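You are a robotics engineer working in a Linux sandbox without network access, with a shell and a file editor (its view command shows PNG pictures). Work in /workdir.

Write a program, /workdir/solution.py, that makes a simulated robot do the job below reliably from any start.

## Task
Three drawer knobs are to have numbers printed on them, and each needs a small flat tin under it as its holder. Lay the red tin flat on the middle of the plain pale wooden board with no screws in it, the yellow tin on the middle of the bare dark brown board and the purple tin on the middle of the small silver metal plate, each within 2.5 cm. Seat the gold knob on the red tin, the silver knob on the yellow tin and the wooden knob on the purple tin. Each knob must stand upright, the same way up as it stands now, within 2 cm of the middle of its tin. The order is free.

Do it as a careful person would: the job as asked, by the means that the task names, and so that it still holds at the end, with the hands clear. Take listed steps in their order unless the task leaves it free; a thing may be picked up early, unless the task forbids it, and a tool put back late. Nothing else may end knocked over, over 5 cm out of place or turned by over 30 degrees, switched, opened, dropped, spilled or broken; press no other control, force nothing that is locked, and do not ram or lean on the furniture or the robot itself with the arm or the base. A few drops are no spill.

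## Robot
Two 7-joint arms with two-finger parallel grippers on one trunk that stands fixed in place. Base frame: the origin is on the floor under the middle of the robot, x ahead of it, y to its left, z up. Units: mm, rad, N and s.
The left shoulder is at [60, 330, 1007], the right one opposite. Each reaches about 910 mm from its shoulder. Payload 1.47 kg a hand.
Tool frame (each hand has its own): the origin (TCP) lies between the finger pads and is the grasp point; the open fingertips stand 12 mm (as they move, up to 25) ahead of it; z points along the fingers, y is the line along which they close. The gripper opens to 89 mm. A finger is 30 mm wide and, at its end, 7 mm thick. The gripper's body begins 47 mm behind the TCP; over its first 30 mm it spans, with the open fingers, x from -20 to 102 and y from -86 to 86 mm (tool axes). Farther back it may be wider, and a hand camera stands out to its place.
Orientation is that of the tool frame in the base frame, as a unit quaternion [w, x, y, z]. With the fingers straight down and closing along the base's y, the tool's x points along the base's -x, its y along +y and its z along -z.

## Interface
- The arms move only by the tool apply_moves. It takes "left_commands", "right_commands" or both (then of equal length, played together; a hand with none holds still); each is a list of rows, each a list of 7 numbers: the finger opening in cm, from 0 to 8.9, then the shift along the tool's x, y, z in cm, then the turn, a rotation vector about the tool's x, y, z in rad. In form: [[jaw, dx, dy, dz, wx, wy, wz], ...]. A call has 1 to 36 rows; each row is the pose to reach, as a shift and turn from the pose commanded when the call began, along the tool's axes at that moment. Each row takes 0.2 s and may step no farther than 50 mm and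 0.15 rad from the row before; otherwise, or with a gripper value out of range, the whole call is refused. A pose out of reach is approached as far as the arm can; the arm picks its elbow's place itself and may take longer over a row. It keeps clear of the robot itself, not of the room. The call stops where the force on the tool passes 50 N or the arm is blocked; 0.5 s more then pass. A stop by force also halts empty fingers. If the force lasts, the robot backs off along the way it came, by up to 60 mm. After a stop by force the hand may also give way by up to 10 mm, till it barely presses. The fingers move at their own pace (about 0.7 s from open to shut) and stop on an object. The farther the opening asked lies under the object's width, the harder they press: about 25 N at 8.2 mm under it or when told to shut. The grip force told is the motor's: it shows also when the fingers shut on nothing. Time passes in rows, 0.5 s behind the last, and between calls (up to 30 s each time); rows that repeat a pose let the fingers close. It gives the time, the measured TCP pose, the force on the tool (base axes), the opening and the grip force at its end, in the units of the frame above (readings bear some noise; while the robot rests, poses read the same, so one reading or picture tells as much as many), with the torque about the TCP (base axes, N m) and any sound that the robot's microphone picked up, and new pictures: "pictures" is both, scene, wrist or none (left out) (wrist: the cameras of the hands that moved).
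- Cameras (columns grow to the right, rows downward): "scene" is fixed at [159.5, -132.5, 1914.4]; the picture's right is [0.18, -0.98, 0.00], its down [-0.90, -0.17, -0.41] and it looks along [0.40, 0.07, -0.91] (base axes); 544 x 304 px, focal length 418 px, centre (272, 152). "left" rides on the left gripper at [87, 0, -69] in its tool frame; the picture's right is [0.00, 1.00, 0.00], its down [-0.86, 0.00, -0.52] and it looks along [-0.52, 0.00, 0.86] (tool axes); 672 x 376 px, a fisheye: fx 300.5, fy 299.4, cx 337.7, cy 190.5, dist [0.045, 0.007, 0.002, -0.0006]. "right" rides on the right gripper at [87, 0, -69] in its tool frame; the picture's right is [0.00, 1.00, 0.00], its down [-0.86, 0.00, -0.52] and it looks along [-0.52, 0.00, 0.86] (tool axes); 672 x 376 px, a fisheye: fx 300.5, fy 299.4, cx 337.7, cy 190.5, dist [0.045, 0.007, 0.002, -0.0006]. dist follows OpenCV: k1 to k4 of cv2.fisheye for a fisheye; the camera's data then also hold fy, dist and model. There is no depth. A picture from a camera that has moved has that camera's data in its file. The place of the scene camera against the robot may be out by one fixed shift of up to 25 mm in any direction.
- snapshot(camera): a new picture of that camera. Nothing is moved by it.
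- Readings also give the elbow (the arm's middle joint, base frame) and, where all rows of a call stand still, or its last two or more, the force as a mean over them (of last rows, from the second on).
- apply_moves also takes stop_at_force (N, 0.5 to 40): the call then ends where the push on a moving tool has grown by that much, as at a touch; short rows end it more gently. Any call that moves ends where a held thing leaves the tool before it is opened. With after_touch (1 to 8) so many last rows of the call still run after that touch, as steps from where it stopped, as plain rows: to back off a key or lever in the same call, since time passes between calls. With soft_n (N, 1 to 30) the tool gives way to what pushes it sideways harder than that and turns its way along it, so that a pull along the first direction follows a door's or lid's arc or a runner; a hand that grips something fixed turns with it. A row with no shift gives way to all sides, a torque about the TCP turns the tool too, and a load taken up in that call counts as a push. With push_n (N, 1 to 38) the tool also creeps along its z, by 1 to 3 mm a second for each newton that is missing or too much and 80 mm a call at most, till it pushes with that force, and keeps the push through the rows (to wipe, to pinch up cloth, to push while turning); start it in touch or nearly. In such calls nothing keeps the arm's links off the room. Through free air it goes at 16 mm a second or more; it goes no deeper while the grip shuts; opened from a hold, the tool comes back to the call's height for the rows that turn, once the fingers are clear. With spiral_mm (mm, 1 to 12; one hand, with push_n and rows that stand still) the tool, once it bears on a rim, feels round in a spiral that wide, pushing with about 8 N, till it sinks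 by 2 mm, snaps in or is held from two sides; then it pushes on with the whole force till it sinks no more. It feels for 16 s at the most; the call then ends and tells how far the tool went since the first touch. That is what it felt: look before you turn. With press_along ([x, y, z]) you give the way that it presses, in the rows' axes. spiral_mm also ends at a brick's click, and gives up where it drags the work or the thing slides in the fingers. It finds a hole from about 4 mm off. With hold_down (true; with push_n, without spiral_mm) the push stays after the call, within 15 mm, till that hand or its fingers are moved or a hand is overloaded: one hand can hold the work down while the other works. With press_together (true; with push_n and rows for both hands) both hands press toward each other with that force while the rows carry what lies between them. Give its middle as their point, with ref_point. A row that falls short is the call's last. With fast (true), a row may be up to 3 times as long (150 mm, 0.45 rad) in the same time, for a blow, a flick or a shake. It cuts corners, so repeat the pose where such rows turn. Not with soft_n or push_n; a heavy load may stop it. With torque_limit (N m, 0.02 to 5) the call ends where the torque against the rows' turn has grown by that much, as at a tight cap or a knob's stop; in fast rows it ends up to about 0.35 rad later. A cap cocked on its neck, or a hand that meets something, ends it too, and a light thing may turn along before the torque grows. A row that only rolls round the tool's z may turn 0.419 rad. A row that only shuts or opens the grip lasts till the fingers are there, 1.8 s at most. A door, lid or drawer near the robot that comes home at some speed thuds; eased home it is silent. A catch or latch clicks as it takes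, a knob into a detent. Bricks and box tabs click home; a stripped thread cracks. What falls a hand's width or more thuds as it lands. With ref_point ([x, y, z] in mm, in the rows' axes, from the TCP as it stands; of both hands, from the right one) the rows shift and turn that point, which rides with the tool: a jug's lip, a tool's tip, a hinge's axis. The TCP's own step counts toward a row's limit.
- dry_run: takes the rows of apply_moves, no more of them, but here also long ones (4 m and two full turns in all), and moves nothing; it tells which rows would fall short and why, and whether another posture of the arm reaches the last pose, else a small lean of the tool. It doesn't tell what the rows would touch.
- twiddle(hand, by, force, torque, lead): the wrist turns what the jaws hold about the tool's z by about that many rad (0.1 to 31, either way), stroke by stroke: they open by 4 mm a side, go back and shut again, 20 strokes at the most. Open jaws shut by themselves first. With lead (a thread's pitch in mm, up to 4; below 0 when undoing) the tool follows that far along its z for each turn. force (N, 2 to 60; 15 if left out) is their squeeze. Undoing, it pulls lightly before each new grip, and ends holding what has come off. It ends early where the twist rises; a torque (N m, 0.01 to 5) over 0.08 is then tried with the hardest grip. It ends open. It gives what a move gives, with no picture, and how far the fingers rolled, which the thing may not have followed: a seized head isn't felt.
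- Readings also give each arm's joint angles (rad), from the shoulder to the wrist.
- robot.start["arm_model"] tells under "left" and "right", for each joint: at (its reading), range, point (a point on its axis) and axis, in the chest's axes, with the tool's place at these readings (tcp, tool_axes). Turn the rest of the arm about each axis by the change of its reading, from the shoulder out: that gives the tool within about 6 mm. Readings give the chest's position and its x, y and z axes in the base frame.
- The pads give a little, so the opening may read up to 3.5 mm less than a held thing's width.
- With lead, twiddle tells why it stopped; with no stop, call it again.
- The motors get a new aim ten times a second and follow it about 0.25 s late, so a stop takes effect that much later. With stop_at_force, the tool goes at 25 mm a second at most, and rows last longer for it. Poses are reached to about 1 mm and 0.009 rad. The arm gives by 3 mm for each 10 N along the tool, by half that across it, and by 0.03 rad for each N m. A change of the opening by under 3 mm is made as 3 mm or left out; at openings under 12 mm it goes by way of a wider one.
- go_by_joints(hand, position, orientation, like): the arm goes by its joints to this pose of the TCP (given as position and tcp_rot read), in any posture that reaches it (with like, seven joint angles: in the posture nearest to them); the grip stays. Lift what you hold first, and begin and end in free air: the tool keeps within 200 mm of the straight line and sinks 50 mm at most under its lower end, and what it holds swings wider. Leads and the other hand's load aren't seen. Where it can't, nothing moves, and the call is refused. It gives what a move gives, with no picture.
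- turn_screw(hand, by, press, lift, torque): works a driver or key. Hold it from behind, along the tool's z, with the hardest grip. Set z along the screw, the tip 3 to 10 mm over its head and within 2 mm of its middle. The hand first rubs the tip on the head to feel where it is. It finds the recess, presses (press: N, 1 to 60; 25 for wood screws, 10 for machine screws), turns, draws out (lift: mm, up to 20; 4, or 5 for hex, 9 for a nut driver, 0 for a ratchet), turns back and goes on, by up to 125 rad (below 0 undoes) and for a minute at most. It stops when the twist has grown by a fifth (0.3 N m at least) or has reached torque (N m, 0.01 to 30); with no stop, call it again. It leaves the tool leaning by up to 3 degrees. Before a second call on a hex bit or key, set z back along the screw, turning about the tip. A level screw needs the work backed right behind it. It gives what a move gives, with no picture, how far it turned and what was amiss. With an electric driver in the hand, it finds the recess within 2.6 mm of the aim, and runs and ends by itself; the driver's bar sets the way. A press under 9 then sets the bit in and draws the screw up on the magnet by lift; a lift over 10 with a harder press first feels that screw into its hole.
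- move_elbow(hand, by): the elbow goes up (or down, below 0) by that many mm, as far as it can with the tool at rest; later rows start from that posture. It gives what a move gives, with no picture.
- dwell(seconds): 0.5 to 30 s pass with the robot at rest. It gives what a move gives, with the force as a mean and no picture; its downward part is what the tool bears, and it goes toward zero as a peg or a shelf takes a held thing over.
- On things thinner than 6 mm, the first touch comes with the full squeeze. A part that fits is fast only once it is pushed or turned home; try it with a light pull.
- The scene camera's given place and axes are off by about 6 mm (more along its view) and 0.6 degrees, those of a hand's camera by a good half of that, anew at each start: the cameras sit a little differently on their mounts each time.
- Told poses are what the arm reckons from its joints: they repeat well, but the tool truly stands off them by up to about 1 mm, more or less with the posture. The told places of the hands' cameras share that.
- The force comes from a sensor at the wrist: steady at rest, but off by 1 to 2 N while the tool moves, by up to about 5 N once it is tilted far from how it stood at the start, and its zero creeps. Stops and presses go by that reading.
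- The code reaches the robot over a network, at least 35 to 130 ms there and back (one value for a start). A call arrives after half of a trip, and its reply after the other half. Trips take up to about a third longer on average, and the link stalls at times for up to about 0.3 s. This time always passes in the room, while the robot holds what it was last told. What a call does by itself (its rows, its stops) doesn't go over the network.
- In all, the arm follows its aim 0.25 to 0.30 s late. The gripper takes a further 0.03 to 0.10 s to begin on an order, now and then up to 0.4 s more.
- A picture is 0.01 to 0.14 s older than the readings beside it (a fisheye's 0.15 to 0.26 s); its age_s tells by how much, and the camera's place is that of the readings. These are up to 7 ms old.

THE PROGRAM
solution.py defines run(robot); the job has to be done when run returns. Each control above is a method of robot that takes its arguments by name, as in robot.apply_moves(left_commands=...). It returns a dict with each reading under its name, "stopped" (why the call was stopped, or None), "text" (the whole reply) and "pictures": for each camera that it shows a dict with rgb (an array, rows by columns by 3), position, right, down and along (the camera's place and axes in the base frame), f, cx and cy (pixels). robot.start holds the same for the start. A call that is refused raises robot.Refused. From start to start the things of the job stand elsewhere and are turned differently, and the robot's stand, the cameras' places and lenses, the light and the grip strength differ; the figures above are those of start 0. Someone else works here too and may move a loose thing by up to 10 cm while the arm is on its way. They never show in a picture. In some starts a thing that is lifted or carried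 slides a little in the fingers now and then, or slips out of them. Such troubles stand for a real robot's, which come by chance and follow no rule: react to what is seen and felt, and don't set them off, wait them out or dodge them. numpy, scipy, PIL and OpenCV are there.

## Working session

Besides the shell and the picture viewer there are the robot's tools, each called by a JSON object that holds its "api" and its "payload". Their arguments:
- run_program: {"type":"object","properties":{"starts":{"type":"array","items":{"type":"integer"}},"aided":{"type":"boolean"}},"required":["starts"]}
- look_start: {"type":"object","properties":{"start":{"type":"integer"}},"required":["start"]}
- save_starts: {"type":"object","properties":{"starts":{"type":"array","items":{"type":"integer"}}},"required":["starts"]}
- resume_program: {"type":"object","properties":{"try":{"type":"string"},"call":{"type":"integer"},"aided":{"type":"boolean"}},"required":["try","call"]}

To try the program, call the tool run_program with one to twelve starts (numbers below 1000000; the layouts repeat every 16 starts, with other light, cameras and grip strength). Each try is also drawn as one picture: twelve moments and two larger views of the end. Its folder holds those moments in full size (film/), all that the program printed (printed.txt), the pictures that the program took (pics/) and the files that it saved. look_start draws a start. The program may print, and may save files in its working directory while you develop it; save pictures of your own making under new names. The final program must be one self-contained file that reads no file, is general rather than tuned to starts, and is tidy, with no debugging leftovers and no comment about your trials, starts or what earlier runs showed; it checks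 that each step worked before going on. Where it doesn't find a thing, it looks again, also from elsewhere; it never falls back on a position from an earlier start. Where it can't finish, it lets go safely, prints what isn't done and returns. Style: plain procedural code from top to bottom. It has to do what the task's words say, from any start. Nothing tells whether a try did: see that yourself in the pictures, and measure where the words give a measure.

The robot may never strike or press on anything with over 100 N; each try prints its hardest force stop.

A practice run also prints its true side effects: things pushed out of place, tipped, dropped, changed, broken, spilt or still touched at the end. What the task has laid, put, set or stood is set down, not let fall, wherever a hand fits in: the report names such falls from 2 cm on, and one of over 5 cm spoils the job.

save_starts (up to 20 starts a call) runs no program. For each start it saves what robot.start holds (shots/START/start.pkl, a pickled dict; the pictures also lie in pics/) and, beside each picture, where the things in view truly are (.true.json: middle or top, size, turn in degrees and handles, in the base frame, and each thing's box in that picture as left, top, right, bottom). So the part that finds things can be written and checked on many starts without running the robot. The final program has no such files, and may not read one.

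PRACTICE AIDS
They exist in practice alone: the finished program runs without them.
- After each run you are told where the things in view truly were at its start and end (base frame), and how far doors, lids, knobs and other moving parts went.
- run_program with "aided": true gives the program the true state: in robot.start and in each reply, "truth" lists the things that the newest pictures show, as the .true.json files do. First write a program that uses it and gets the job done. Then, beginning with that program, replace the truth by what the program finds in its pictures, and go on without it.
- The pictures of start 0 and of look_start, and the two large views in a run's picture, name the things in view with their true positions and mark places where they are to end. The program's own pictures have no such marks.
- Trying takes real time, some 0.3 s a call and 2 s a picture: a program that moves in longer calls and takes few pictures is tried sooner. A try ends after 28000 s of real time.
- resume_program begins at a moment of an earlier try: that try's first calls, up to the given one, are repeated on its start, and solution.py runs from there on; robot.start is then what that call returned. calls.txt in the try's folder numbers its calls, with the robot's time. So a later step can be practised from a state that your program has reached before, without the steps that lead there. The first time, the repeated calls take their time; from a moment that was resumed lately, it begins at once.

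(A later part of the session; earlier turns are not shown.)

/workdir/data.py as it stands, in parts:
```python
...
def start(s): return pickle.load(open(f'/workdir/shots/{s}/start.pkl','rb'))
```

View /workdir/v/a.png

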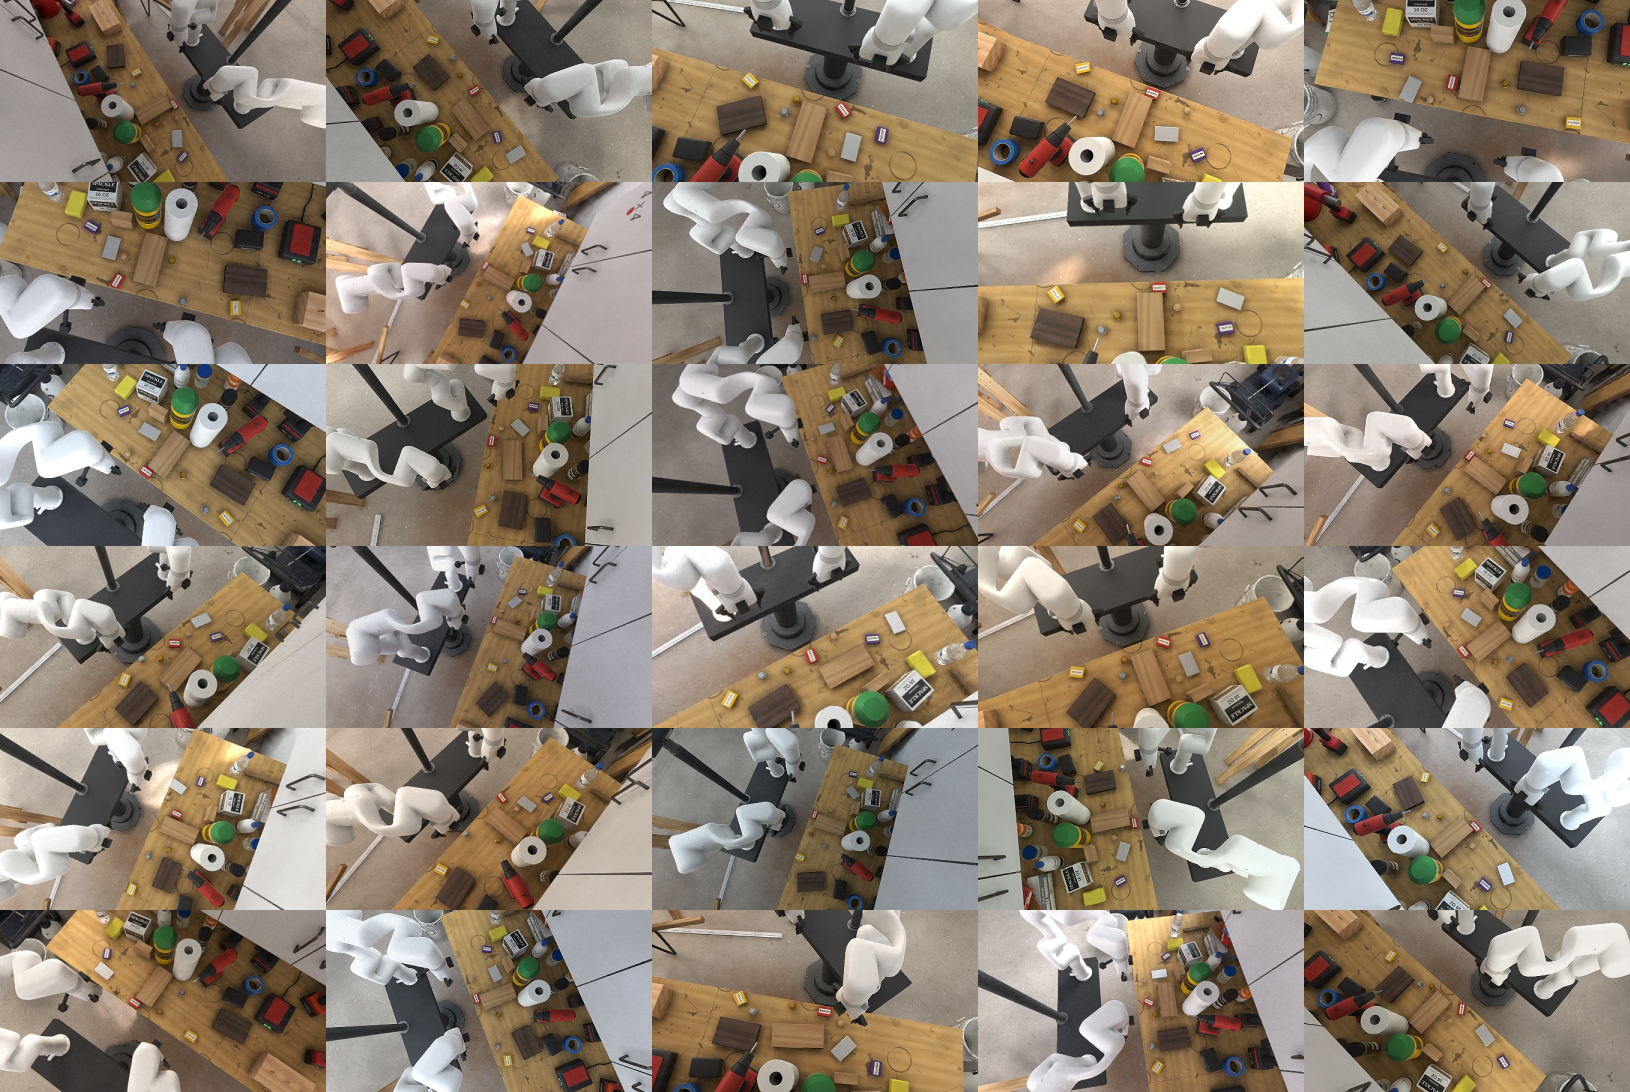

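```bash
cd /workdir; mkdir -p src; cat > src/0_head.py <<'E'
"""Lays three tins on their boards and stands a drawer knob on each tin.

Lengths are in mm and angles in rad, in the base frame unless said otherwise.
"""
import cv2
import numpy as np
from scipy import ndimage
from scipy.spatial.transform import Rotation

BENCH_Z = 880.0
CLUTTER_HEIGHT = 285.0
UP = np.array([0.0, 0.0, 1.0])
SHOULDERS = {"left": np.array([60.0, 330.0, 1007.0]), "right": np.array([60.0, -330.0, 1007.0])}
OPEN = 89.0
E
cat > src/1_pictures.py <<'E'


# ---------------------------------------------------------------- pictures

def wrap(angle, period=2 * np.pi):
    return (angle + period / 2) % period - period / 2


def heading(angle):
    return np.array([np.cos(angle), np.sin(angle), 0.0])


def project(view, points):
    """Pixel (column, row) of each point."""
    ray = np.asarray(points, float) - view["position"]
    x, y, z = ray @ view["right"], ray @ view["down"], ray @ view["along"]
    if view.get("model") == "fisheye":
        radius = np.hypot(x, y) + 1e-9
        angle = np.arctan2(radius, z)
        scale = angle * np.polyval([*view["dist"][::-1], 1.0], angle ** 2) / radius
        scale = np.where(angle < 1.4, scale, 1e3)
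    else:
        scale = 1.0 / np.maximum(z, 1e-3)
    return np.stack([view["cx"] + view["f"] * x * scale,
                     view["cy"] + view.get("fy", view["f"]) * y * scale], -1)


def sample(view, image, points):
    """Values of an image of the view at the points (a grid of them); NaN outside the picture."""
    pixel = np.clip(project(view, points), -9, 9999).astype(np.float32)
    return cv2.remap(image, pixel[..., 0], pixel[..., 1], cv2.INTER_LINEAR, borderValue=(np.nan,) * 4)


def level_grid(xs, ys, z):
    return np.stack(np.broadcast_arrays(xs[:, None], ys[None, :], z), -1)


def log_colours(rgb):
    """Per pixel: redness, yellowness and brightness, as logarithms so that shade leaves the first two alone."""
    red, green, blue = cv2.split(np.log(cv2.GaussianBlur(rgb.astype(np.float32), (0, 0), 0.8) + 4))
    return cv2.merge([red - green, green - blue, green])


def bench_colour(colours):
    """The commonest wood-like colour of a picture."""
    pixels = colours.reshape(-1, 3)
    wood = pixels[(abs(pixels[:, 0] - 0.25) < 0.2) & (abs(pixels[:, 1] - 0.52) < 0.24) & (pixels[:, 2] > 3.8)]
    colour = np.median(wood, axis=0)
    for _ in range(6):
        colour = np.median(wood[np.hypot(*(wood - colour)[:, :2].T) < 0.07], axis=0)
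    return colour


def is_bench(colours):
    return (abs(colours[..., 0]) < 0.07) & (abs(colours[..., 1]) < 0.1)


def find_front_edge(view):
    """The bench's front edge as (direction into the bench, distance from the robot's middle)."""
    grid = level_grid(np.arange(-200.0, 1000, 5), np.arange(-900.0, 900, 5), BENCH_Z)
    points = grid[is_bench(sample(view, view["colours"], grid))]
    best = (0, 0.0, 450.0)
    for angle in np.radians(np.arange(-90, 91)):
        counts, edges = np.histogram(points @ heading(angle), np.arange(150, 801, 5))
        step = np.convolve(counts, [1] * 5 + [-2] * 5, "valid")
        best = max(best, (step.max(), angle, edges[step.argmax() + 5]))
    return best[1], float(best[2])
E
python3 - <<'E'
import os,pickle
exec(open('src/0_head.py').read()+open('src/1_pictures.py').read())
out=[]
for s in sorted(int(x) for x in os.listdir('shots')):
    d=pickle.load(open(f'shots/{s}/start.pkl','rb'))
    v=d['pictures']['scene']; c=log_colours(v['rgb']); v['colours']=c-bench_colour(c)
    a,dist=find_front_edge(v)
    out.append((s%16,round(np.degrees(a)),dist))
print(sorted(out))
E
```

```text
[(0, 0, 465.0), (0, 0, 475.0), (0, 0, 480.0), (1, -1, 465.0), (1, 0, 480.0), (1, 0, 485.0), (2, -1, 440.0), (2, 0, 420.0), (2, 1, 440.0), (3, 0, 435.0), (3, 0, 435.0), (3, 0, 440.0), (4, 0, 485.0), (4, 0, 495.0), (4, 1, 485.0), (5, 0, 420.0), (5, 0, 430.0), (5, 0, 435.0), (6, 0, 465.0), (6, 0, 480.0), (6, 0, 500.0), (7, 0, 420.0), (7, 0, 435.0), (7, 0, 440.0), (8, 0, 535.0), (8, 0, 535.0), (8, 0, 540.0), (9, 0, 460.0), (9, 0, 475.0), (9, 0, 480.0), (10, -1, 425.0), (10, 0, 420.0), (10, 0, 435.0), (11, 44, 470.0), (11, 44, 485.0), (11, 45, 480.0), (11, 45, 480.0), (11, 45, 480.0), (11, 45, 485.0), (11, 45, 485.0), (12, -1, 435.0), (12, 0, 435.0), (12,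 0, 435.0), (13, -1, 480.0), (13, -1, 480.0), (13, 0, 480.0), (14, 0, 485.0), (14, 0, 485.0), (14, 0, 495.0), (15, -1, 440.0), (15, 0, 435.0), (15, 0, 440.0)]
```

```bash
cd /workdir; cat > src/0_head.py <<'E'
"""Lays three tins on their boards and stands a drawer knob on each tin.

Lengths are in mm and angles in rad, in the base frame unless said otherwise.
A stance is an array (x, y, z, yaw, lean) of a hand: the TCP, the heading of its camera side,
and how far the fingers point toward that side instead of straight down.
"""
import cv2
import numpy as np
from scipy import ndimage
from scipy.spatial.transform import Rotation

BENCH_Z = 880.0
CLUTTER_HEIGHT = 285.0
UP = np.array([0.0, 0.0, 1.0])
SHOULDERS = {"left": np.array([60.0, 330.0, 1007.0]), "right": np.array([60.0, -330.0, 1007.0])}
OPEN = 89.0

# Length, width and height; for what is carried also how high over its foot the fingertips hold it.
THINGS = {
    "pale board": dict(kind="board", size=(220, 100, 30)),
    "dark board": dict(kind="board", size=(180, 120, 25)),
    "metal plate": dict(kind="board", size=(100, 60, 12)),
    "red tin": dict(kind="tin", size=(62, 46, 14), tips=2.5),
    "yellow tin": dict(kind="tin", size=(62, 46, 14), tips=2.5),
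    "purple tin": dict(kind="tin", size=(62, 46, 14), tips=2.5),
    "gold knob": dict(kind="knob", size=(33, 33, 29), tips=13.0, held=21.0),
    "silver knob": dict(kind="knob", size=(33, 33, 29), tips=13.0, held=21.0),
    "wooden knob": dict(kind="knob", size=(30, 30, 26), tips=4.0, held=29.5),
}
GOALS = {
    "red tin": "pale board", "yellow tin": "dark board", "purple tin": "metal plate",
    "gold knob": "red tin", "silver knob": "yellow tin", "wooden knob": "purple tin",
}

# Balls (x, y, z, radius in the tool frame) that cover the gripper's body, its camera and the wrist.
HAND_BALLS = [(0, -28, -68, 24), (0, 0, -68, 24), (0, 28, -68, 24), (0, -20, -105, 36), (0, 20, -105, 36),
              (-45, 0, -105, 24), (0, 0, -150, 42), (0, 0, -195, 45), (0, 0, -245, 48),
              (87, 0, -69, 25), (55, 0, -90, 14)]
E
cat > src/2_shapes.py <<'E'


# ---------------------------------------------------------------- shapes of the hand and the things

def tool_axes(yaw, lean):
    along = heading(yaw) * np.sin(lean) - UP * np.cos(lean)
    side = heading(yaw) * np.cos(lean) + UP * np.sin(lean)
    return np.column_stack([side, heading(yaw - np.pi / 2), along])


def tip_reach(opening):
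    """How far the fingertips stand ahead of the TCP; they swing on 55 mm links."""
    return np.sqrt(55.0 ** 2 - (opening / 2 - 10) ** 2) - 29.6


def finger_balls(opening):
    half, tip = opening / 2, tip_reach(opening)
    balls = [(x, half + out, tip - back, radius)
             for out, back, radius in ((4, 4, 4), (5, 16, 5), (7, 30, 7)) for x in (-11, 0, 11)]
    balls += [(0, half + 16, tip - 45, 15), (0, half + 27, tip - 65, 15)]
    return [(x, y * side, z, radius) for x, y, z, radius in balls for side in (-1, 1)]


def top_of(thing):
    return thing["at"][2] + thing["size"][2]


def rim(thing, height, grow=0.0):
    """Points round a thing at a height over its foot."""
    length, width, _ = thing["size"]
    if thing["kind"] == "knob":
        flat = [heading(angle) * (length / 2 + grow) for angle in np.arange(12) * np.pi / 6]
    else:
        flat = [heading(thing["yaw"]) * a * (length / 2 + grow) + heading(thing["yaw"] + np.pi / 2) * b * (width / 2 + grow)
                for a, b in ((1, 1), (0, 1), (-1, 1), (-1, 0), (-1, -1), (0, -1), (1, -1), (1, 0))]
    return thing["at"] + np.array(flat) + UP * height


def gap_beside(thing, points):
    """Level distance of points from a thing's outline, below 0 inside it."""
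    offset = points - thing["at"]
    if thing["kind"] == "knob":
        return np.hypot(offset[..., 0], offset[..., 1]) - thing["size"][0] / 2
    along = abs(offset @ heading(thing["yaw"])) - thing["size"][0] / 2
    across = abs(offset @ heading(thing["yaw"] + np.pi / 2)) - thing["size"][1] / 2
    return np.hypot(np.maximum(along, 0), np.maximum(across, 0)) + np.minimum(np.maximum(along, across), 0)


def gap_to(thing, points):
    beside, above = gap_beside(thing, points), points[..., 2] - top_of(thing)
    return np.hypot(np.maximum(beside, 0), np.maximum(above, 0)) + np.minimum(np.maximum(beside, above), 0)


def paint_hull(image, view, points, value):
    pixels = np.clip(project(view, points), -3000, 3000).astype(np.int32)
    cv2.fillConvexPoly(image, cv2.convexHull(pixels), value)
E
cat > src/4_space.py <<'E'


# ---------------------------------------------------------------- free space

VOXEL = 10.0
VOXELS = np.stack(np.meshgrid(np.arange(0, 1000, VOXEL), np.arange(-900, 900, VOXEL),
                              BENCH_Z + np.arange(0, CLUTTER_HEIGHT + 80, VOXEL), indexing="ij"), -1)


def map_free_space(job, views):
    """Space counts as free where a camera saw through it to the bench top, or to the floor before the bench."""
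    inward, edge = heading(job["inward"]), job["edge"]
    height = VOXELS[..., 2] - BENCH_Z
    free = (height < 25) | (height > CLUTTER_HEIGHT) | (VOXELS @ inward < edge + 30)
    for view in views:
        bare = is_bench(view["colours"]).astype(np.uint8)
        for thing in job["things"].values():
            if thing["at"] is not None:
                paint_hull(bare, view, np.vstack([rim(thing, 0, 8), rim(thing, thing["size"][2], 8)]), 1)
        _, labels, stats, _ = cv2.connectedComponentsWithStats(cv2.morphologyEx(1 - bare, cv2.MORPH_OPEN, np.ones((3, 3))))
        clutter = (stats[labels, cv2.CC_STAT_AREA] > 1500) & (labels > 0)
        shows_bench = np.where(np.isnan(view["colours"][..., 0]), np.nan, ~clutter).astype(np.float32)
        seen = sample(view, shows_bench, VOXELS.reshape(len(VOXELS), -1, 3)).reshape(free.shape)
        eye = view["position"]
        landing = eye @ inward + (VOXELS - eye) @ inward * (eye[2] - BENCH_Z) / np.maximum(eye[2] - VOXELS[..., 2], 1)
        free |= (seen > 0.9) | (landing < edge + 30) & (VOXELS[..., 2] < eye[2])
    job["room"] = VOXEL * (ndimage.distance_transform_edt(free) - ndimage.distance_transform_edt(~free))


def crowding(job, stances, opening, ignore=(), load=()):
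    """By how much, at worst, the hand and its load come too near to anything in each of these stances."""
    balls = np.array(HAND_BALLS + finger_balls(opening) + [(*point, 0) for point in load])
    centres = np.array([stance[:3] + balls[:, :3] @ tool_axes(*stance[3:]).T for stance in stances])
    cells = np.moveaxis((centres - VOXELS[0, 0, 0]) / VOXEL, -1, 0)
    short = 0.5 * (20 + balls[:, 3] - ndimage.map_coordinates(job["room"], cells, order=1, mode="nearest"))
    short[centres[..., 2] < BENCH_Z + 40] = 0
    for name, thing in job["things"].items():
        if name not in ignore and thing["at"] is not None:
            short = np.maximum(short, 3 * (10 + balls[:, 3] - gap_to(thing, centres)))
    return np.maximum(short.max(axis=1), 0)


def strain(hand, stance):
    """0 where the arm takes this stance with ease; it grows toward the limits of reach and of the wrist's joints."""
    side, _, along = tool_axes(*stance[3:]).T
    flange = stance[:3] - 247 * along - SHOULDERS[hand]
    forearm = flange * [1, 1, 0]
    for _ in range(3):
        outward = forearm - (forearm @ along) * along
        outward /= np.linalg.norm(outward) + 1e-9
        wrist = flange - 76 * outward
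        reach, bearing = np.linalg.norm(wrist), np.arctan2(wrist[1], wrist[0])
        slope = np.arcsin(wrist[2] / reach) - np.arccos(min((reach ** 2 + 34400) / (702 * reach), 1.0)) - 0.22
        forearm = heading(bearing) * np.cos(slope) + UP * np.sin(slope)
    bend = along @ (heading(bearing) * np.sin(slope) - UP * np.cos(slope))
    twist = np.arccos(np.clip(side @ outward, -1, 1))
    return (5 * max(reach - 625, 0) + max(250 - reach, 0) + 200 * max(0.35 - bend, 0)
            + 300 * max(twist - 2.65, 0) + 300 * max(abs(stance[3] - bearing) - 2.65, 0))
E
cat > src/5_arm.py <<'E'


# ---------------------------------------------------------------- moving an arm

def hand_pose(job, hand):
    w, x, y, z = job["reading"][hand + "_tcp_rot"]
    return np.array(job["reading"][hand + "_position"]), Rotation.from_quat([x, y, z, w]).as_matrix()


def bearing_from(hand, point):
    offset = point[:3] - SHOULDERS[hand]
    return np.arctan2(offset[1], offset[0])


def stance_of(job, hand):
    """The present stance, its yaw counted the way round that the last joint stands."""
    position, axes = hand_pose(job, hand)
    expected = bearing_from(hand, position) + job["reading"][hand + "_joint angles"][6] * (1 if hand == "left" else -1)
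    yaw = expected + wrap(np.arctan2(axes[0, 1], -axes[1, 1]) - expected)
    return np.array([*position, yaw, np.arctan2(axes[2, 0], -axes[2, 2])])


def shifted(stance, offset):
    return stance + [*offset, 0, 0]


def steps_along(waypoints, step):
    stances = []
    for start, end in zip(waypoints, waypoints[1:]):
        count = max(np.linalg.norm((end - start)[:3]) / step, np.linalg.norm((end - start)[3:]) / 0.1, 1)
        stances += list(np.linspace(start, end, int(np.ceil(count)) + 1)[1:])
    return stances


def move(job, hand, waypoints, opening=None, step=30.0, **options):
    """Goes through the waypoints; tells whether the last one was reached without a stop."""
    if opening is not None:
        job["opening"][hand] = opening
    stances = steps_along([stance_of(job, hand), *waypoints], step) + [waypoints[-1]]
    for first in range(0, len(stances), 24):
        position, axes = hand_pose(job, hand)
        batch = stances[first:first + 24]
        rows = [[job["opening"][hand] / 10, *((stance[:3] - position) @ axes / 10),
                 *Rotation.from_matrix(axes.T @ tool_axes(*stance[3:])).as_rotvec()] for stance in batch]
        job["reading"] = job["robot"].apply_moves(**{hand + "_commands": np.array(rows).tolist()}, **options)
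        miss = stance_of(job, hand) - batch[-1]
        if job["reading"]["stopped"] or np.linalg.norm(miss[:3]) > 8 or abs(miss[3:]).max() > 0.04:
            return False
    return True


def set_fingers(job, hand, opening):
    job["opening"][hand] = opening
    job["reading"] = job["robot"].apply_moves(**{hand + "_commands": [[opening / 10, 0, 0, 0, 0, 0, 0]] * 3})
    return job["reading"][hand + "_opening"]


def load_points(job, hand):
    """The outline of what the hand holds, in the tool frame."""
    return job["load"]["points"] if job["load"] and job["load"]["hand"] == hand else []


def travel(job, hand, goal, opening=None):
    """Goes to a stance by the shortest way that stays clear: straight, higher, or nearer the bench's front."""
    start, load = stance_of(job, hand), load_points(job, hand)
    width = job["reading"][hand + "_opening"] if opening is None else opening
    ignore = [job["load"]["name"]] if len(load) else []
    ways = [[goal]]
    for lift in (0, 20, 45, 80):
        for retreat in (0, 60, 120, 200):
            level = min(start[2], goal[2], BENCH_Z + 150) + lift
            back = -heading(job["inward"]) * retreat
            ways.append([shifted(end, back + UP * max(level - end[2], 0)) for end in (start, goal)] + [goal])

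    def cost(way):
        stances = steps_along([start, *way], 20)
        length = sum(np.linalg.norm((b - a)[:3]) for a, b in zip([start, *way], way))
        return (length + 30 * crowding(job, stances, width, ignore, load).max()
                + 3 * max(strain(hand, stance) for stance in stances[::3]))

    return move(job, hand, min(ways, key=cost), opening, step=22.0 if len(load) else 35.0)


def high_stance(job, hand, spot):
    """Over the clutter, with the camera looking straight down, as near the spot as the arm gets."""
    stance = np.array([spot[0], spot[1], BENCH_Z + CLUTTER_HEIGHT + 40, job["inward"], np.radians(30)])
    for _ in range(40):
        if strain(hand, stance) == 0:
            break
        stance = shifted(stance, -10 * heading(bearing_from(hand, stance)))
    return stance


def rest_stance(job, hand):
    outward = 1 if hand == "left" else -1
    return np.array([340.0, 400.0 * outward, BENCH_Z + CLUTTER_HEIGHT + 40, 0.0, 0.3])
E
cat > src/3_find.py <<'E'


# ---------------------------------------------------------------- finding things

def take_view(job, hand):
    """A picture of a hand's camera in colours relative to the bench's; what the hand hides is NaN."""
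    reply = job["robot"].snapshot(camera=hand)
    view = dict(reply["pictures"][hand])
    position, axes = hand_pose(job, hand)
    DEV.append(dict(view=dict(view), hand=hand, truth=reply.get("truth"), reading={k: v for k, v in job["reading"].items() if k != "pictures"}, load=copy.deepcopy(job["load"]), things=copy.deepcopy(job["things"]), tag=job.get("tag")))
    job["truth"] = reply.get("truth")
    colours = log_colours(view["rgb"])
    if hand not in job["bench colour"]:
        job["bench colour"][hand] = bench_colour(colours)
    rows, columns = np.indices(colours.shape[:2])
    hidden = (np.hypot(columns - view["cx"], rows - view["cy"]) > 1.1 * view["f"]).astype(np.uint8)
    opening = job["reading"][hand + "_opening"]
    for side in (-1, 1):
        finger = [(x, side * (opening / 2 + out), tip_reach(opening) - back)
                  for x in (-19, 19) for out, back in ((-3, -3), (11, -3), (-3, 45), (32, 32), (55, 65))]
        paint_hull(hidden, view, position + np.array(finger) @ axes.T, 1)
    if len(load_points(job, hand)):
        paint_hull(hidden, view, position + load_points(job, hand) @ axes.T, 1)
    view["colours"] = np.where(hidden[..., None], np.nan, colours - job["bench colour"][hand]).astype(np.float32)
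    view["truth"] = job["truth"]
    return view


def locate(job, name, views, near=None):
    thing = job["things"][name]
    kinds = {"pale board": "trim board", "dark board": "walnut board", "metal plate": "aluminum plate", "wooden knob": "knob"}
    label = kinds.get(name, "seed tin" if "tin" in name else "spare drawer knob")
    if thing["at"] is None:
        same = [t for t in job["robot"].start["truth"] if t["name"] == label]
        t = same[{"yellow tin": 1, "purple tin": 2, "silver knob": 1}.get(name, 0)]
    else:
        same = [t for v in views for t in v["truth"] if t["name"] == label]
        if not same:
            return False
        t = min(same, key=lambda t: np.linalg.norm(np.array(t["centre"][:2]) - thing["at"][:2]))
        if np.linalg.norm(np.array(t["centre"][:2]) - thing["at"][:2]) > 130:
            return False
    thing["at"] = np.array([*t["centre"][:2], t["foot_top_z"][0]])
    thing["yaw"] = np.radians(t["yaw"] + (90 if "tin" in name else 0))
    if t["tilt"]:
        print("   TILT", name, t)
    return True
E
cat > src/6_job.py <<'E'


# ---------------------------------------------------------------- the job

def use_hand(job, hand):
    """Takes the other hand out of the way."""
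    if job["working"] not in (None, hand):
        travel(job, job["working"], rest_stance(job, job["working"]))
    job["working"] = hand


def survey(job):
    """Pictures the bench's front strip from above, finds all things and maps the free space."""
    views = []
    for along in (390, 130, -130, -390):
        spot = heading(job["inward"]) * (job["edge"] + 180) + heading(job["inward"] + np.pi / 2) * along
        hand = min(SHOULDERS, key=lambda h: np.linalg.norm(spot - SHOULDERS[h]))
        use_hand(job, hand)
        travel(job, hand, high_stance(job, hand, spot), OPEN)
        job["tag"] = ("survey", None)
        views.append(take_view(job, hand))
    for name in THINGS:
        locate(job, name, views)
    map_free_space(job, views)


def holding_stance(thing, foot, yaw, lean, width):
    """The stance that holds a thing whose foot is at this point."""
    side, _, along = tool_axes(yaw, lean).T
    tips = foot + UP * (thing["tips"] + 15 * abs(np.sin(lean)))
    pad_middle = 4 if thing["kind"] == "tin" else 12
    position = tips + heading(yaw) * np.tan(lean) * pad_middle - along * tip_reach(width)
    return np.array([*position, yaw, lean])


def looking_stance(stance, loaded):
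    """Drawn back from a stance, so that the camera sees the place past the fingers and their load."""
    if loaded:
        return shifted(stance, UP * 30 - heading(stance[3]) * 55)
    return shifted(stance, -tool_axes(*stance[3:])[:, 2] * 70)


def grips_for(thing, hand):
    """The (yaw, width) pairs by which a thing can be taken."""
    bearing = bearing_from(hand, thing["at"])
    if thing["kind"] == "knob":
        return [(bearing + turn, thing["held"]) for turn in np.radians(np.arange(-150, 151, 15))]
    return [(bearing + wrap(thing["yaw"] + k * np.pi / 2 - bearing), thing["size"][1 - k % 2]) for k in range(4)]


def stance_cost(job, hand, stance, opening, ignore, loaded):
    stances = [stance, shifted(stance, UP * 35), looking_stance(stance, loaded)]
    return (crowding(job, stances, opening, ignore).max() + max(strain(hand, s) for s in stances)
            + 2 * abs(stance[3] - bearing_from(hand, stance)))


def best_pick(job, name, hand, lean):
    thing = job["things"][name]
    ignore = [name] + [other for other, below in job["things"].items() if top_of(below) < thing["at"][2] + 3]
    options = []
    for yaw, width in grips_for(thing, hand):
        stance = holding_stance(thing, thing["at"], yaw, lean, width)
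        options.append((stance_cost(job, hand, stance, min(width + 28, OPEN), ignore, False) + 0.1 * width, stance, width))
    return min(options, key=lambda option: option[0])


def best_place(job, name, hand, lean, width):
    thing, support = job["things"][name], job["things"][GOALS[name]]
    foot = np.array([*support["at"][:2], top_of(support)])
    ignore = [name] + [other for other, below in job["things"].items() if top_of(below) < foot[2] + 3]
    stances = [holding_stance(thing, foot, bearing_from(hand, foot) + turn, lean, width)
               for turn in np.radians(np.arange(-150, 151, 15))]
    return min(((stance_cost(job, hand, s, width + 20, ignore, True), s) for s in stances), key=lambda option: option[0])


def plan(job, name):
    """The hand and lean that serve best at both ends, since a thing stays level only if the lean is kept."""
    options = []
    for hand in SHOULDERS:
        for lean in np.radians([-15, -8, 0, 8, 15, 22, 30]):
            pick_cost, _, width = best_pick(job, name, hand, lean)
            place_cost, _ = best_place(job, name, hand, lean, width)
            options.append((pick_cost + place_cost + 8 * abs(lean - 0.2), hand, lean, pick_cost, place_cost))
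    print("plan", name, [round(v, 2) if not isinstance(v, str) else v for v in min(options)])
    return min(options)[1:3]


def pick(job, name, hand, lean):
    thing = job["things"][name]
    _, stance, width = best_pick(job, name, hand, lean)
    for _ in range(4):
        if not travel(job, hand, looking_stance(stance, False), min(width + 28, OPEN)):
            return False
        before = thing["at"]
        job["tag"] = ("pick", name)
        if not locate(job, name, [take_view(job, hand)]):
            return False
        if np.linalg.norm(thing["at"] - before) < 15:
            break
        print("   MOVED", name, before, thing["at"])
        _, stance, width = best_pick(job, name, hand, lean)
    yaw = stance[3] + (wrap(thing["yaw"] - stance[3], np.pi / 2) if thing["kind"] == "tin" else 0)
    stance = holding_stance(thing, thing["at"], yaw, lean, width)
    above = shifted(stance, UP * 35)
    if not (move(job, hand, [above], step=15) and move(job, hand, [stance], step=5, stop_at_force=6)):
        move(job, hand, [above], step=10)
        return False
    job["tag"] = ("grip", name)
    locate(job, name, [take_view(job, hand)])
    got = set_fingers(job, hand, width - 12)
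    print("   grip", name, np.round(np.degrees(stance[3:])), got, job["reading"][hand + "_gripper_force"], job["reading"][hand + "_wrist_force"])
    if abs(got - width + 1) > 4:
        set_fingers(job, hand, min(width + 28, OPEN))
        move(job, hand, [above], step=10)
        return False
    position, axes = hand_pose(job, hand)
    outline = np.vstack([rim(thing, 0, 2), rim(thing, thing["size"][2], 2)])
    job["load"] = dict(name=name, hand=hand, width=width, points=(outline - position) @ axes, turn=thing["yaw"] - yaw)
    move(job, hand, [shifted(stance, UP * 20)], step=8)
    return True


def holds(job, hand):
    return job["reading"][hand + "_opening"] > job["load"]["width"] - 6


def place(job, name, hand, lean):
    thing, support, width = job["things"][name], job["things"][GOALS[name]], job["load"]["width"]
    for _ in range(4):
        _, stance = best_place(job, name, hand, lean, width)
        if not holds(job, hand) or not travel(job, hand, looking_stance(stance, True)):
            return False
        before = support["at"]
        job["tag"] = ("place", GOALS[name])
        if not locate(job, GOALS[name], [take_view(job, hand)]):
            return False
        if np.linalg.norm(support["at"] - before) < 15:
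            break
        print("   MOVED", GOALS[name], before, support["at"])
    foot = np.array([*support["at"][:2], top_of(support)])
    stance = holding_stance(thing, foot, stance[3], lean, width)
    if not move(job, hand, [shifted(stance, UP * 30), shifted(stance, UP * 15)], step=12):
        return False
    move(job, hand, [shifted(stance, -UP * 5)], step=1.5, stop_at_force=2.5)
    print("   set", name, np.round(np.degrees(stance[3:])), np.round(stance_of(job, hand) - stance, 1)[:3], job["reading"][hand + "_wrist_force"])
    if not holds(job, hand):
        return False
    set_fingers(job, hand, min(width + 20, OPEN))
    thing["at"], thing["yaw"] = foot, stance[3] + job["load"]["turn"]
    job["load"] = None
    move(job, hand, [shifted(stance, UP * 35)], step=8)
    move(job, hand, [looking_stance(stance, False)], step=15)
    job["tag"] = ("check", name)
    return locate(job, name, [take_view(job, hand)])


def is_done(job, name):
    thing, support = job["things"][name], job["things"][GOALS[name]]
    return np.linalg.norm((thing["at"] - support["at"])[:2]) < 12 and abs(thing["at"][2] - top_of(support)) < 4


def run(robot):
    job = dict(robot=robot, reading=robot.start, load=None, working=None, opening=dict(left=OPEN, right=OPEN),
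               things={name: dict(spec, at=None, yaw=0.0) for name, spec in THINGS.items()})
    job["bench colour"] = {}
    scene = dict(robot.start["pictures"]["scene"])
    scene["colours"] = log_colours(scene["rgb"])
    scene["colours"] -= bench_colour(scene["colours"])
    job["inward"], job["edge"] = find_front_edge(scene)
    map_free_space(job, [])
    for hand in SHOULDERS:
        start, rest = stance_of(job, hand), rest_stance(job, hand)
        move(job, hand, [shifted(start, UP * (rest[2] - start[2])), rest])
    try:
        survey(job)
        for name in GOALS:
            for _ in range(3):
                if is_done(job, name):
                    break
                hand, lean = plan(job, name)
                use_hand(job, hand)
                if not (pick(job, name, hand, lean) and place(job, name, hand, lean)):
                    print("   FAILED", name, job["reading"]["text"][:700].replace("\n", "; "))
                    if job["load"]:
                        job["things"][name]["at"] = hand_pose(job, hand)[0]
                        job["load"] = None
                        set_fingers(job, hand, 60)
                    move(job, hand, [shifted(stance_of(job, hand), UP * 30)])
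                    job["tag"] = ("lost", name)
                    locate(job, name, [take_view(job, hand)])
        survey(job)
        travel(job, job["working"], rest_stance(job, job["working"]))
        print("done:", {name: bool(is_done(job, name)) for name in GOALS})
    finally:
        pickle.dump(DEV, open("dev.pkl", "wb"))
E
cat > build.sh <<'E'
cat src/[0-9]_*.py > solution.py
[ "$1" = dev ] && printf '\n\nimport pickle, copy\nDEV = []\n' >> solution.py
python3 -c "import solution"
E
sh build.sh dev
```

```text
(no output)
```

{"api": "run_program", "payload": {"starts": [9], "aided": true}}

```text
start 9: the program ran to its end; ended at 231 s after 120 calls; force stops 0; side effects: none; picture: runs/007_start9/film.png
truly, at the start (base frame, mm): seed tin middle [510.0, 80.0, 887.0], turned 0.0 degrees; trim board middle [643.0, 40.0, 895.0], turned 0.0 degrees; spare drawer knob middle [543.0, -61.0, 894.0], turned -113.0 degrees; seed tin middle [530.0, -270.0, 887.0], turned 0.0 degrees; walnut board middle [698.0, -422.0, 892.0], turned -83.0 degrees; spare drawer knob middle [698.0, -101.0, 894.0], turned 35.0 degrees; seed tin middle [649.0, 377.0, 887.0], turned -62.0 degrees; aluminum plate middle [557.0, 326.0, 886.0], turned 87.0 degrees; knob middle [507.0, 215.0, 893.0], turned 21.0 degrees; cordless drill chuck middle [768.0, -146.0, 1107.0], turned to 0.0 degrees (shut 0.0, open 360.0)
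truly, at the end (base frame, mm): seed tin middle [642.0, 40.0, 917.0], turned -87.0 degrees; trim board middle [643.0, 40.0, 895.0], turned 0.0 degrees; spare drawer knob middle [642.0, 40.0, 938.0], turned -172.0 degrees; seed tin middle [699.0, -423.0, 912.0], turned -113.0 degrees; walnut board middle [698.0, -422.0, 892.0], turned -83.0 degrees; spare drawer knob middle [698.0, -424.0, 933.0], turned -9.0 degrees; seed tin middle [557.0, 325.0, 899.0], turned -75.0 degrees; aluminum plate middle [557.0, 326.0, 886.0], turned 87.0 degrees; knob middle [558.0, 326.0, 919.0], turned 35.0 degrees; deck screw middle [600.0, -670.0, 981.0], slid to 0.0 (shut 0.0, open 27.0)
truly, parts that move: cordless drill chuck turns from 0 (shut) to 360 (open) degrees: 0 at the start, 0 to 0 on the way, 0 at the end; deck screw slides from 0 (shut) to 27 (open) mm: 0 at the start, 0 to 0 on the way, 0 at the end; cordless drill trigger slides from 0 (shut) to 8 (open) mm: -0 at the start, -0 to -0 on the way, -0 at the end; cordless drill direction switch turns from -28 (shut) to 28 (open) degrees: -28 at the start, -28 to -28 on the way, -28 at the end
plan red tin [np.float64(18.21), 'left', np.float64(0.26), np.float64(7.94), np.float64(9.77)]
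   grip red tin [-0. 15.] 61.9 27.8 [0.2, 0.3, 0.5]
   set red tin [-86.  15.] [-0.2  0.2  8.2] [0.2, -0.1, 0.5]
plan yellow tin [np.float64(30.55), 'right', np.float64(0.52), np.float64(19.57), np.float64(8.39)]
   grip yellow tin [90. 30.] 46.0 28.1 [0.0, -0.2, 0.5]
   set yellow tin [-23.  30.] [0.4 0.1 0.9] [0.2, -0.3, 0.5]
plan purple tin [np.float64(26.9), 'left', np.float64(0.26), np.float64(21.76), np.float64(4.65)]
   grip purple tin [28. 15.] 46.0 28.4 [0.2, -0.1, 0.5]
   set purple tin [15. 15.] [ 0.4 -0.6  0.3] [0.3, -0.1, 0.4]
plan gold knob [np.float64(18.26), 'left', np.float64(0.52), np.float64(3.16), np.float64(12.51)]
   grip gold knob [-9. 30.] 21.6 27.9 [0.2, -0.2, 0.4]
   set gold knob [-71.  30.] [ 0.2 -0.1  0. ] [-0.2, 0.0, 0.7]
plan silver knob [np.float64(24.42), 'right', np.float64(0.52), np.float64(10.11), np.float64(11.73)]
   grip silver knob [20. 30.] 21.6 28.1 [0.3, -0.4, 0.6]
   set silver knob [-23.  30.] [-0.1 -0.1  0.5] [0.4, -0.3, 1.1]
plan wooden knob [np.float64(12.56), 'left', np.float64(0.52), np.float64(4.54), np.float64(5.43)]
   grip wooden knob [31. 30.] 29.2 27.6 [0.7, 0.0, 0.7]
   set wooden knob [44. 30.] [0.8 0.8 0.3] [0.5, -0.1, 0.9]
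done: {'red tin': True, 'yellow tin': True, 'purple tin': True, 'gold knob': True, 'silver knob': True, 'wooden knob': True}
```

View /workdir/runs/007_start9/film.png

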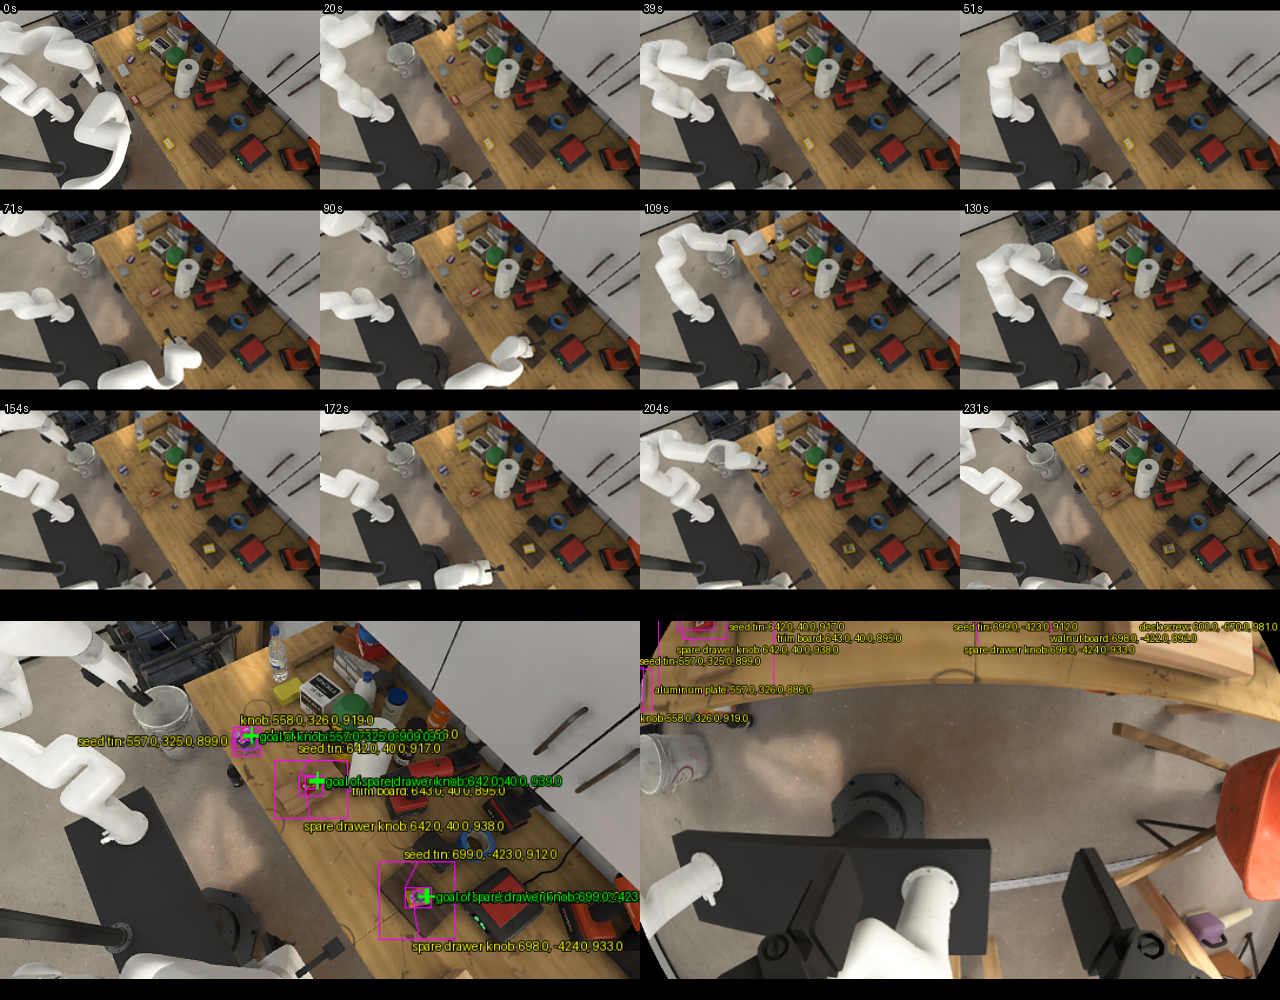

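```bash
cd /workdir; sed -i 's/    print("plan", name.*/    print("plan", name, min(options)[1], np.round(min(options)[2:], 1))/' src/6_job.py
python3 - <<'E'
s=open('/workdir/src/6_job.py').read()
s=s.replace('print(','log(')
s=s.replace('        pickle.dump(DEV, open("dev.pkl", "wb"))','        pickle.dump(DEV, open("dev.pkl", "wb"))\n        open("log.txt", "w").write("\\n".join(LOG))')
open('/workdir/src/6_job.py','w').write(s)
s=open('/workdir/src/3_find.py').read().replace('print(','log(')
open('/workdir/src/3_find.py','w').write(s)
E
cat > build.sh <<'E'
cat src/[0-9]_*.py > solution.py
[ "$1" = dev ] && printf '\n\nimport pickle, copy\nDEV = []\nLOG = []\ndef log(*a): LOG.append(" ".join(map(str, a)))\n' >> solution.py
python3 -c "import solution"
E
sh build.sh dev
```

```text
(no output)
```

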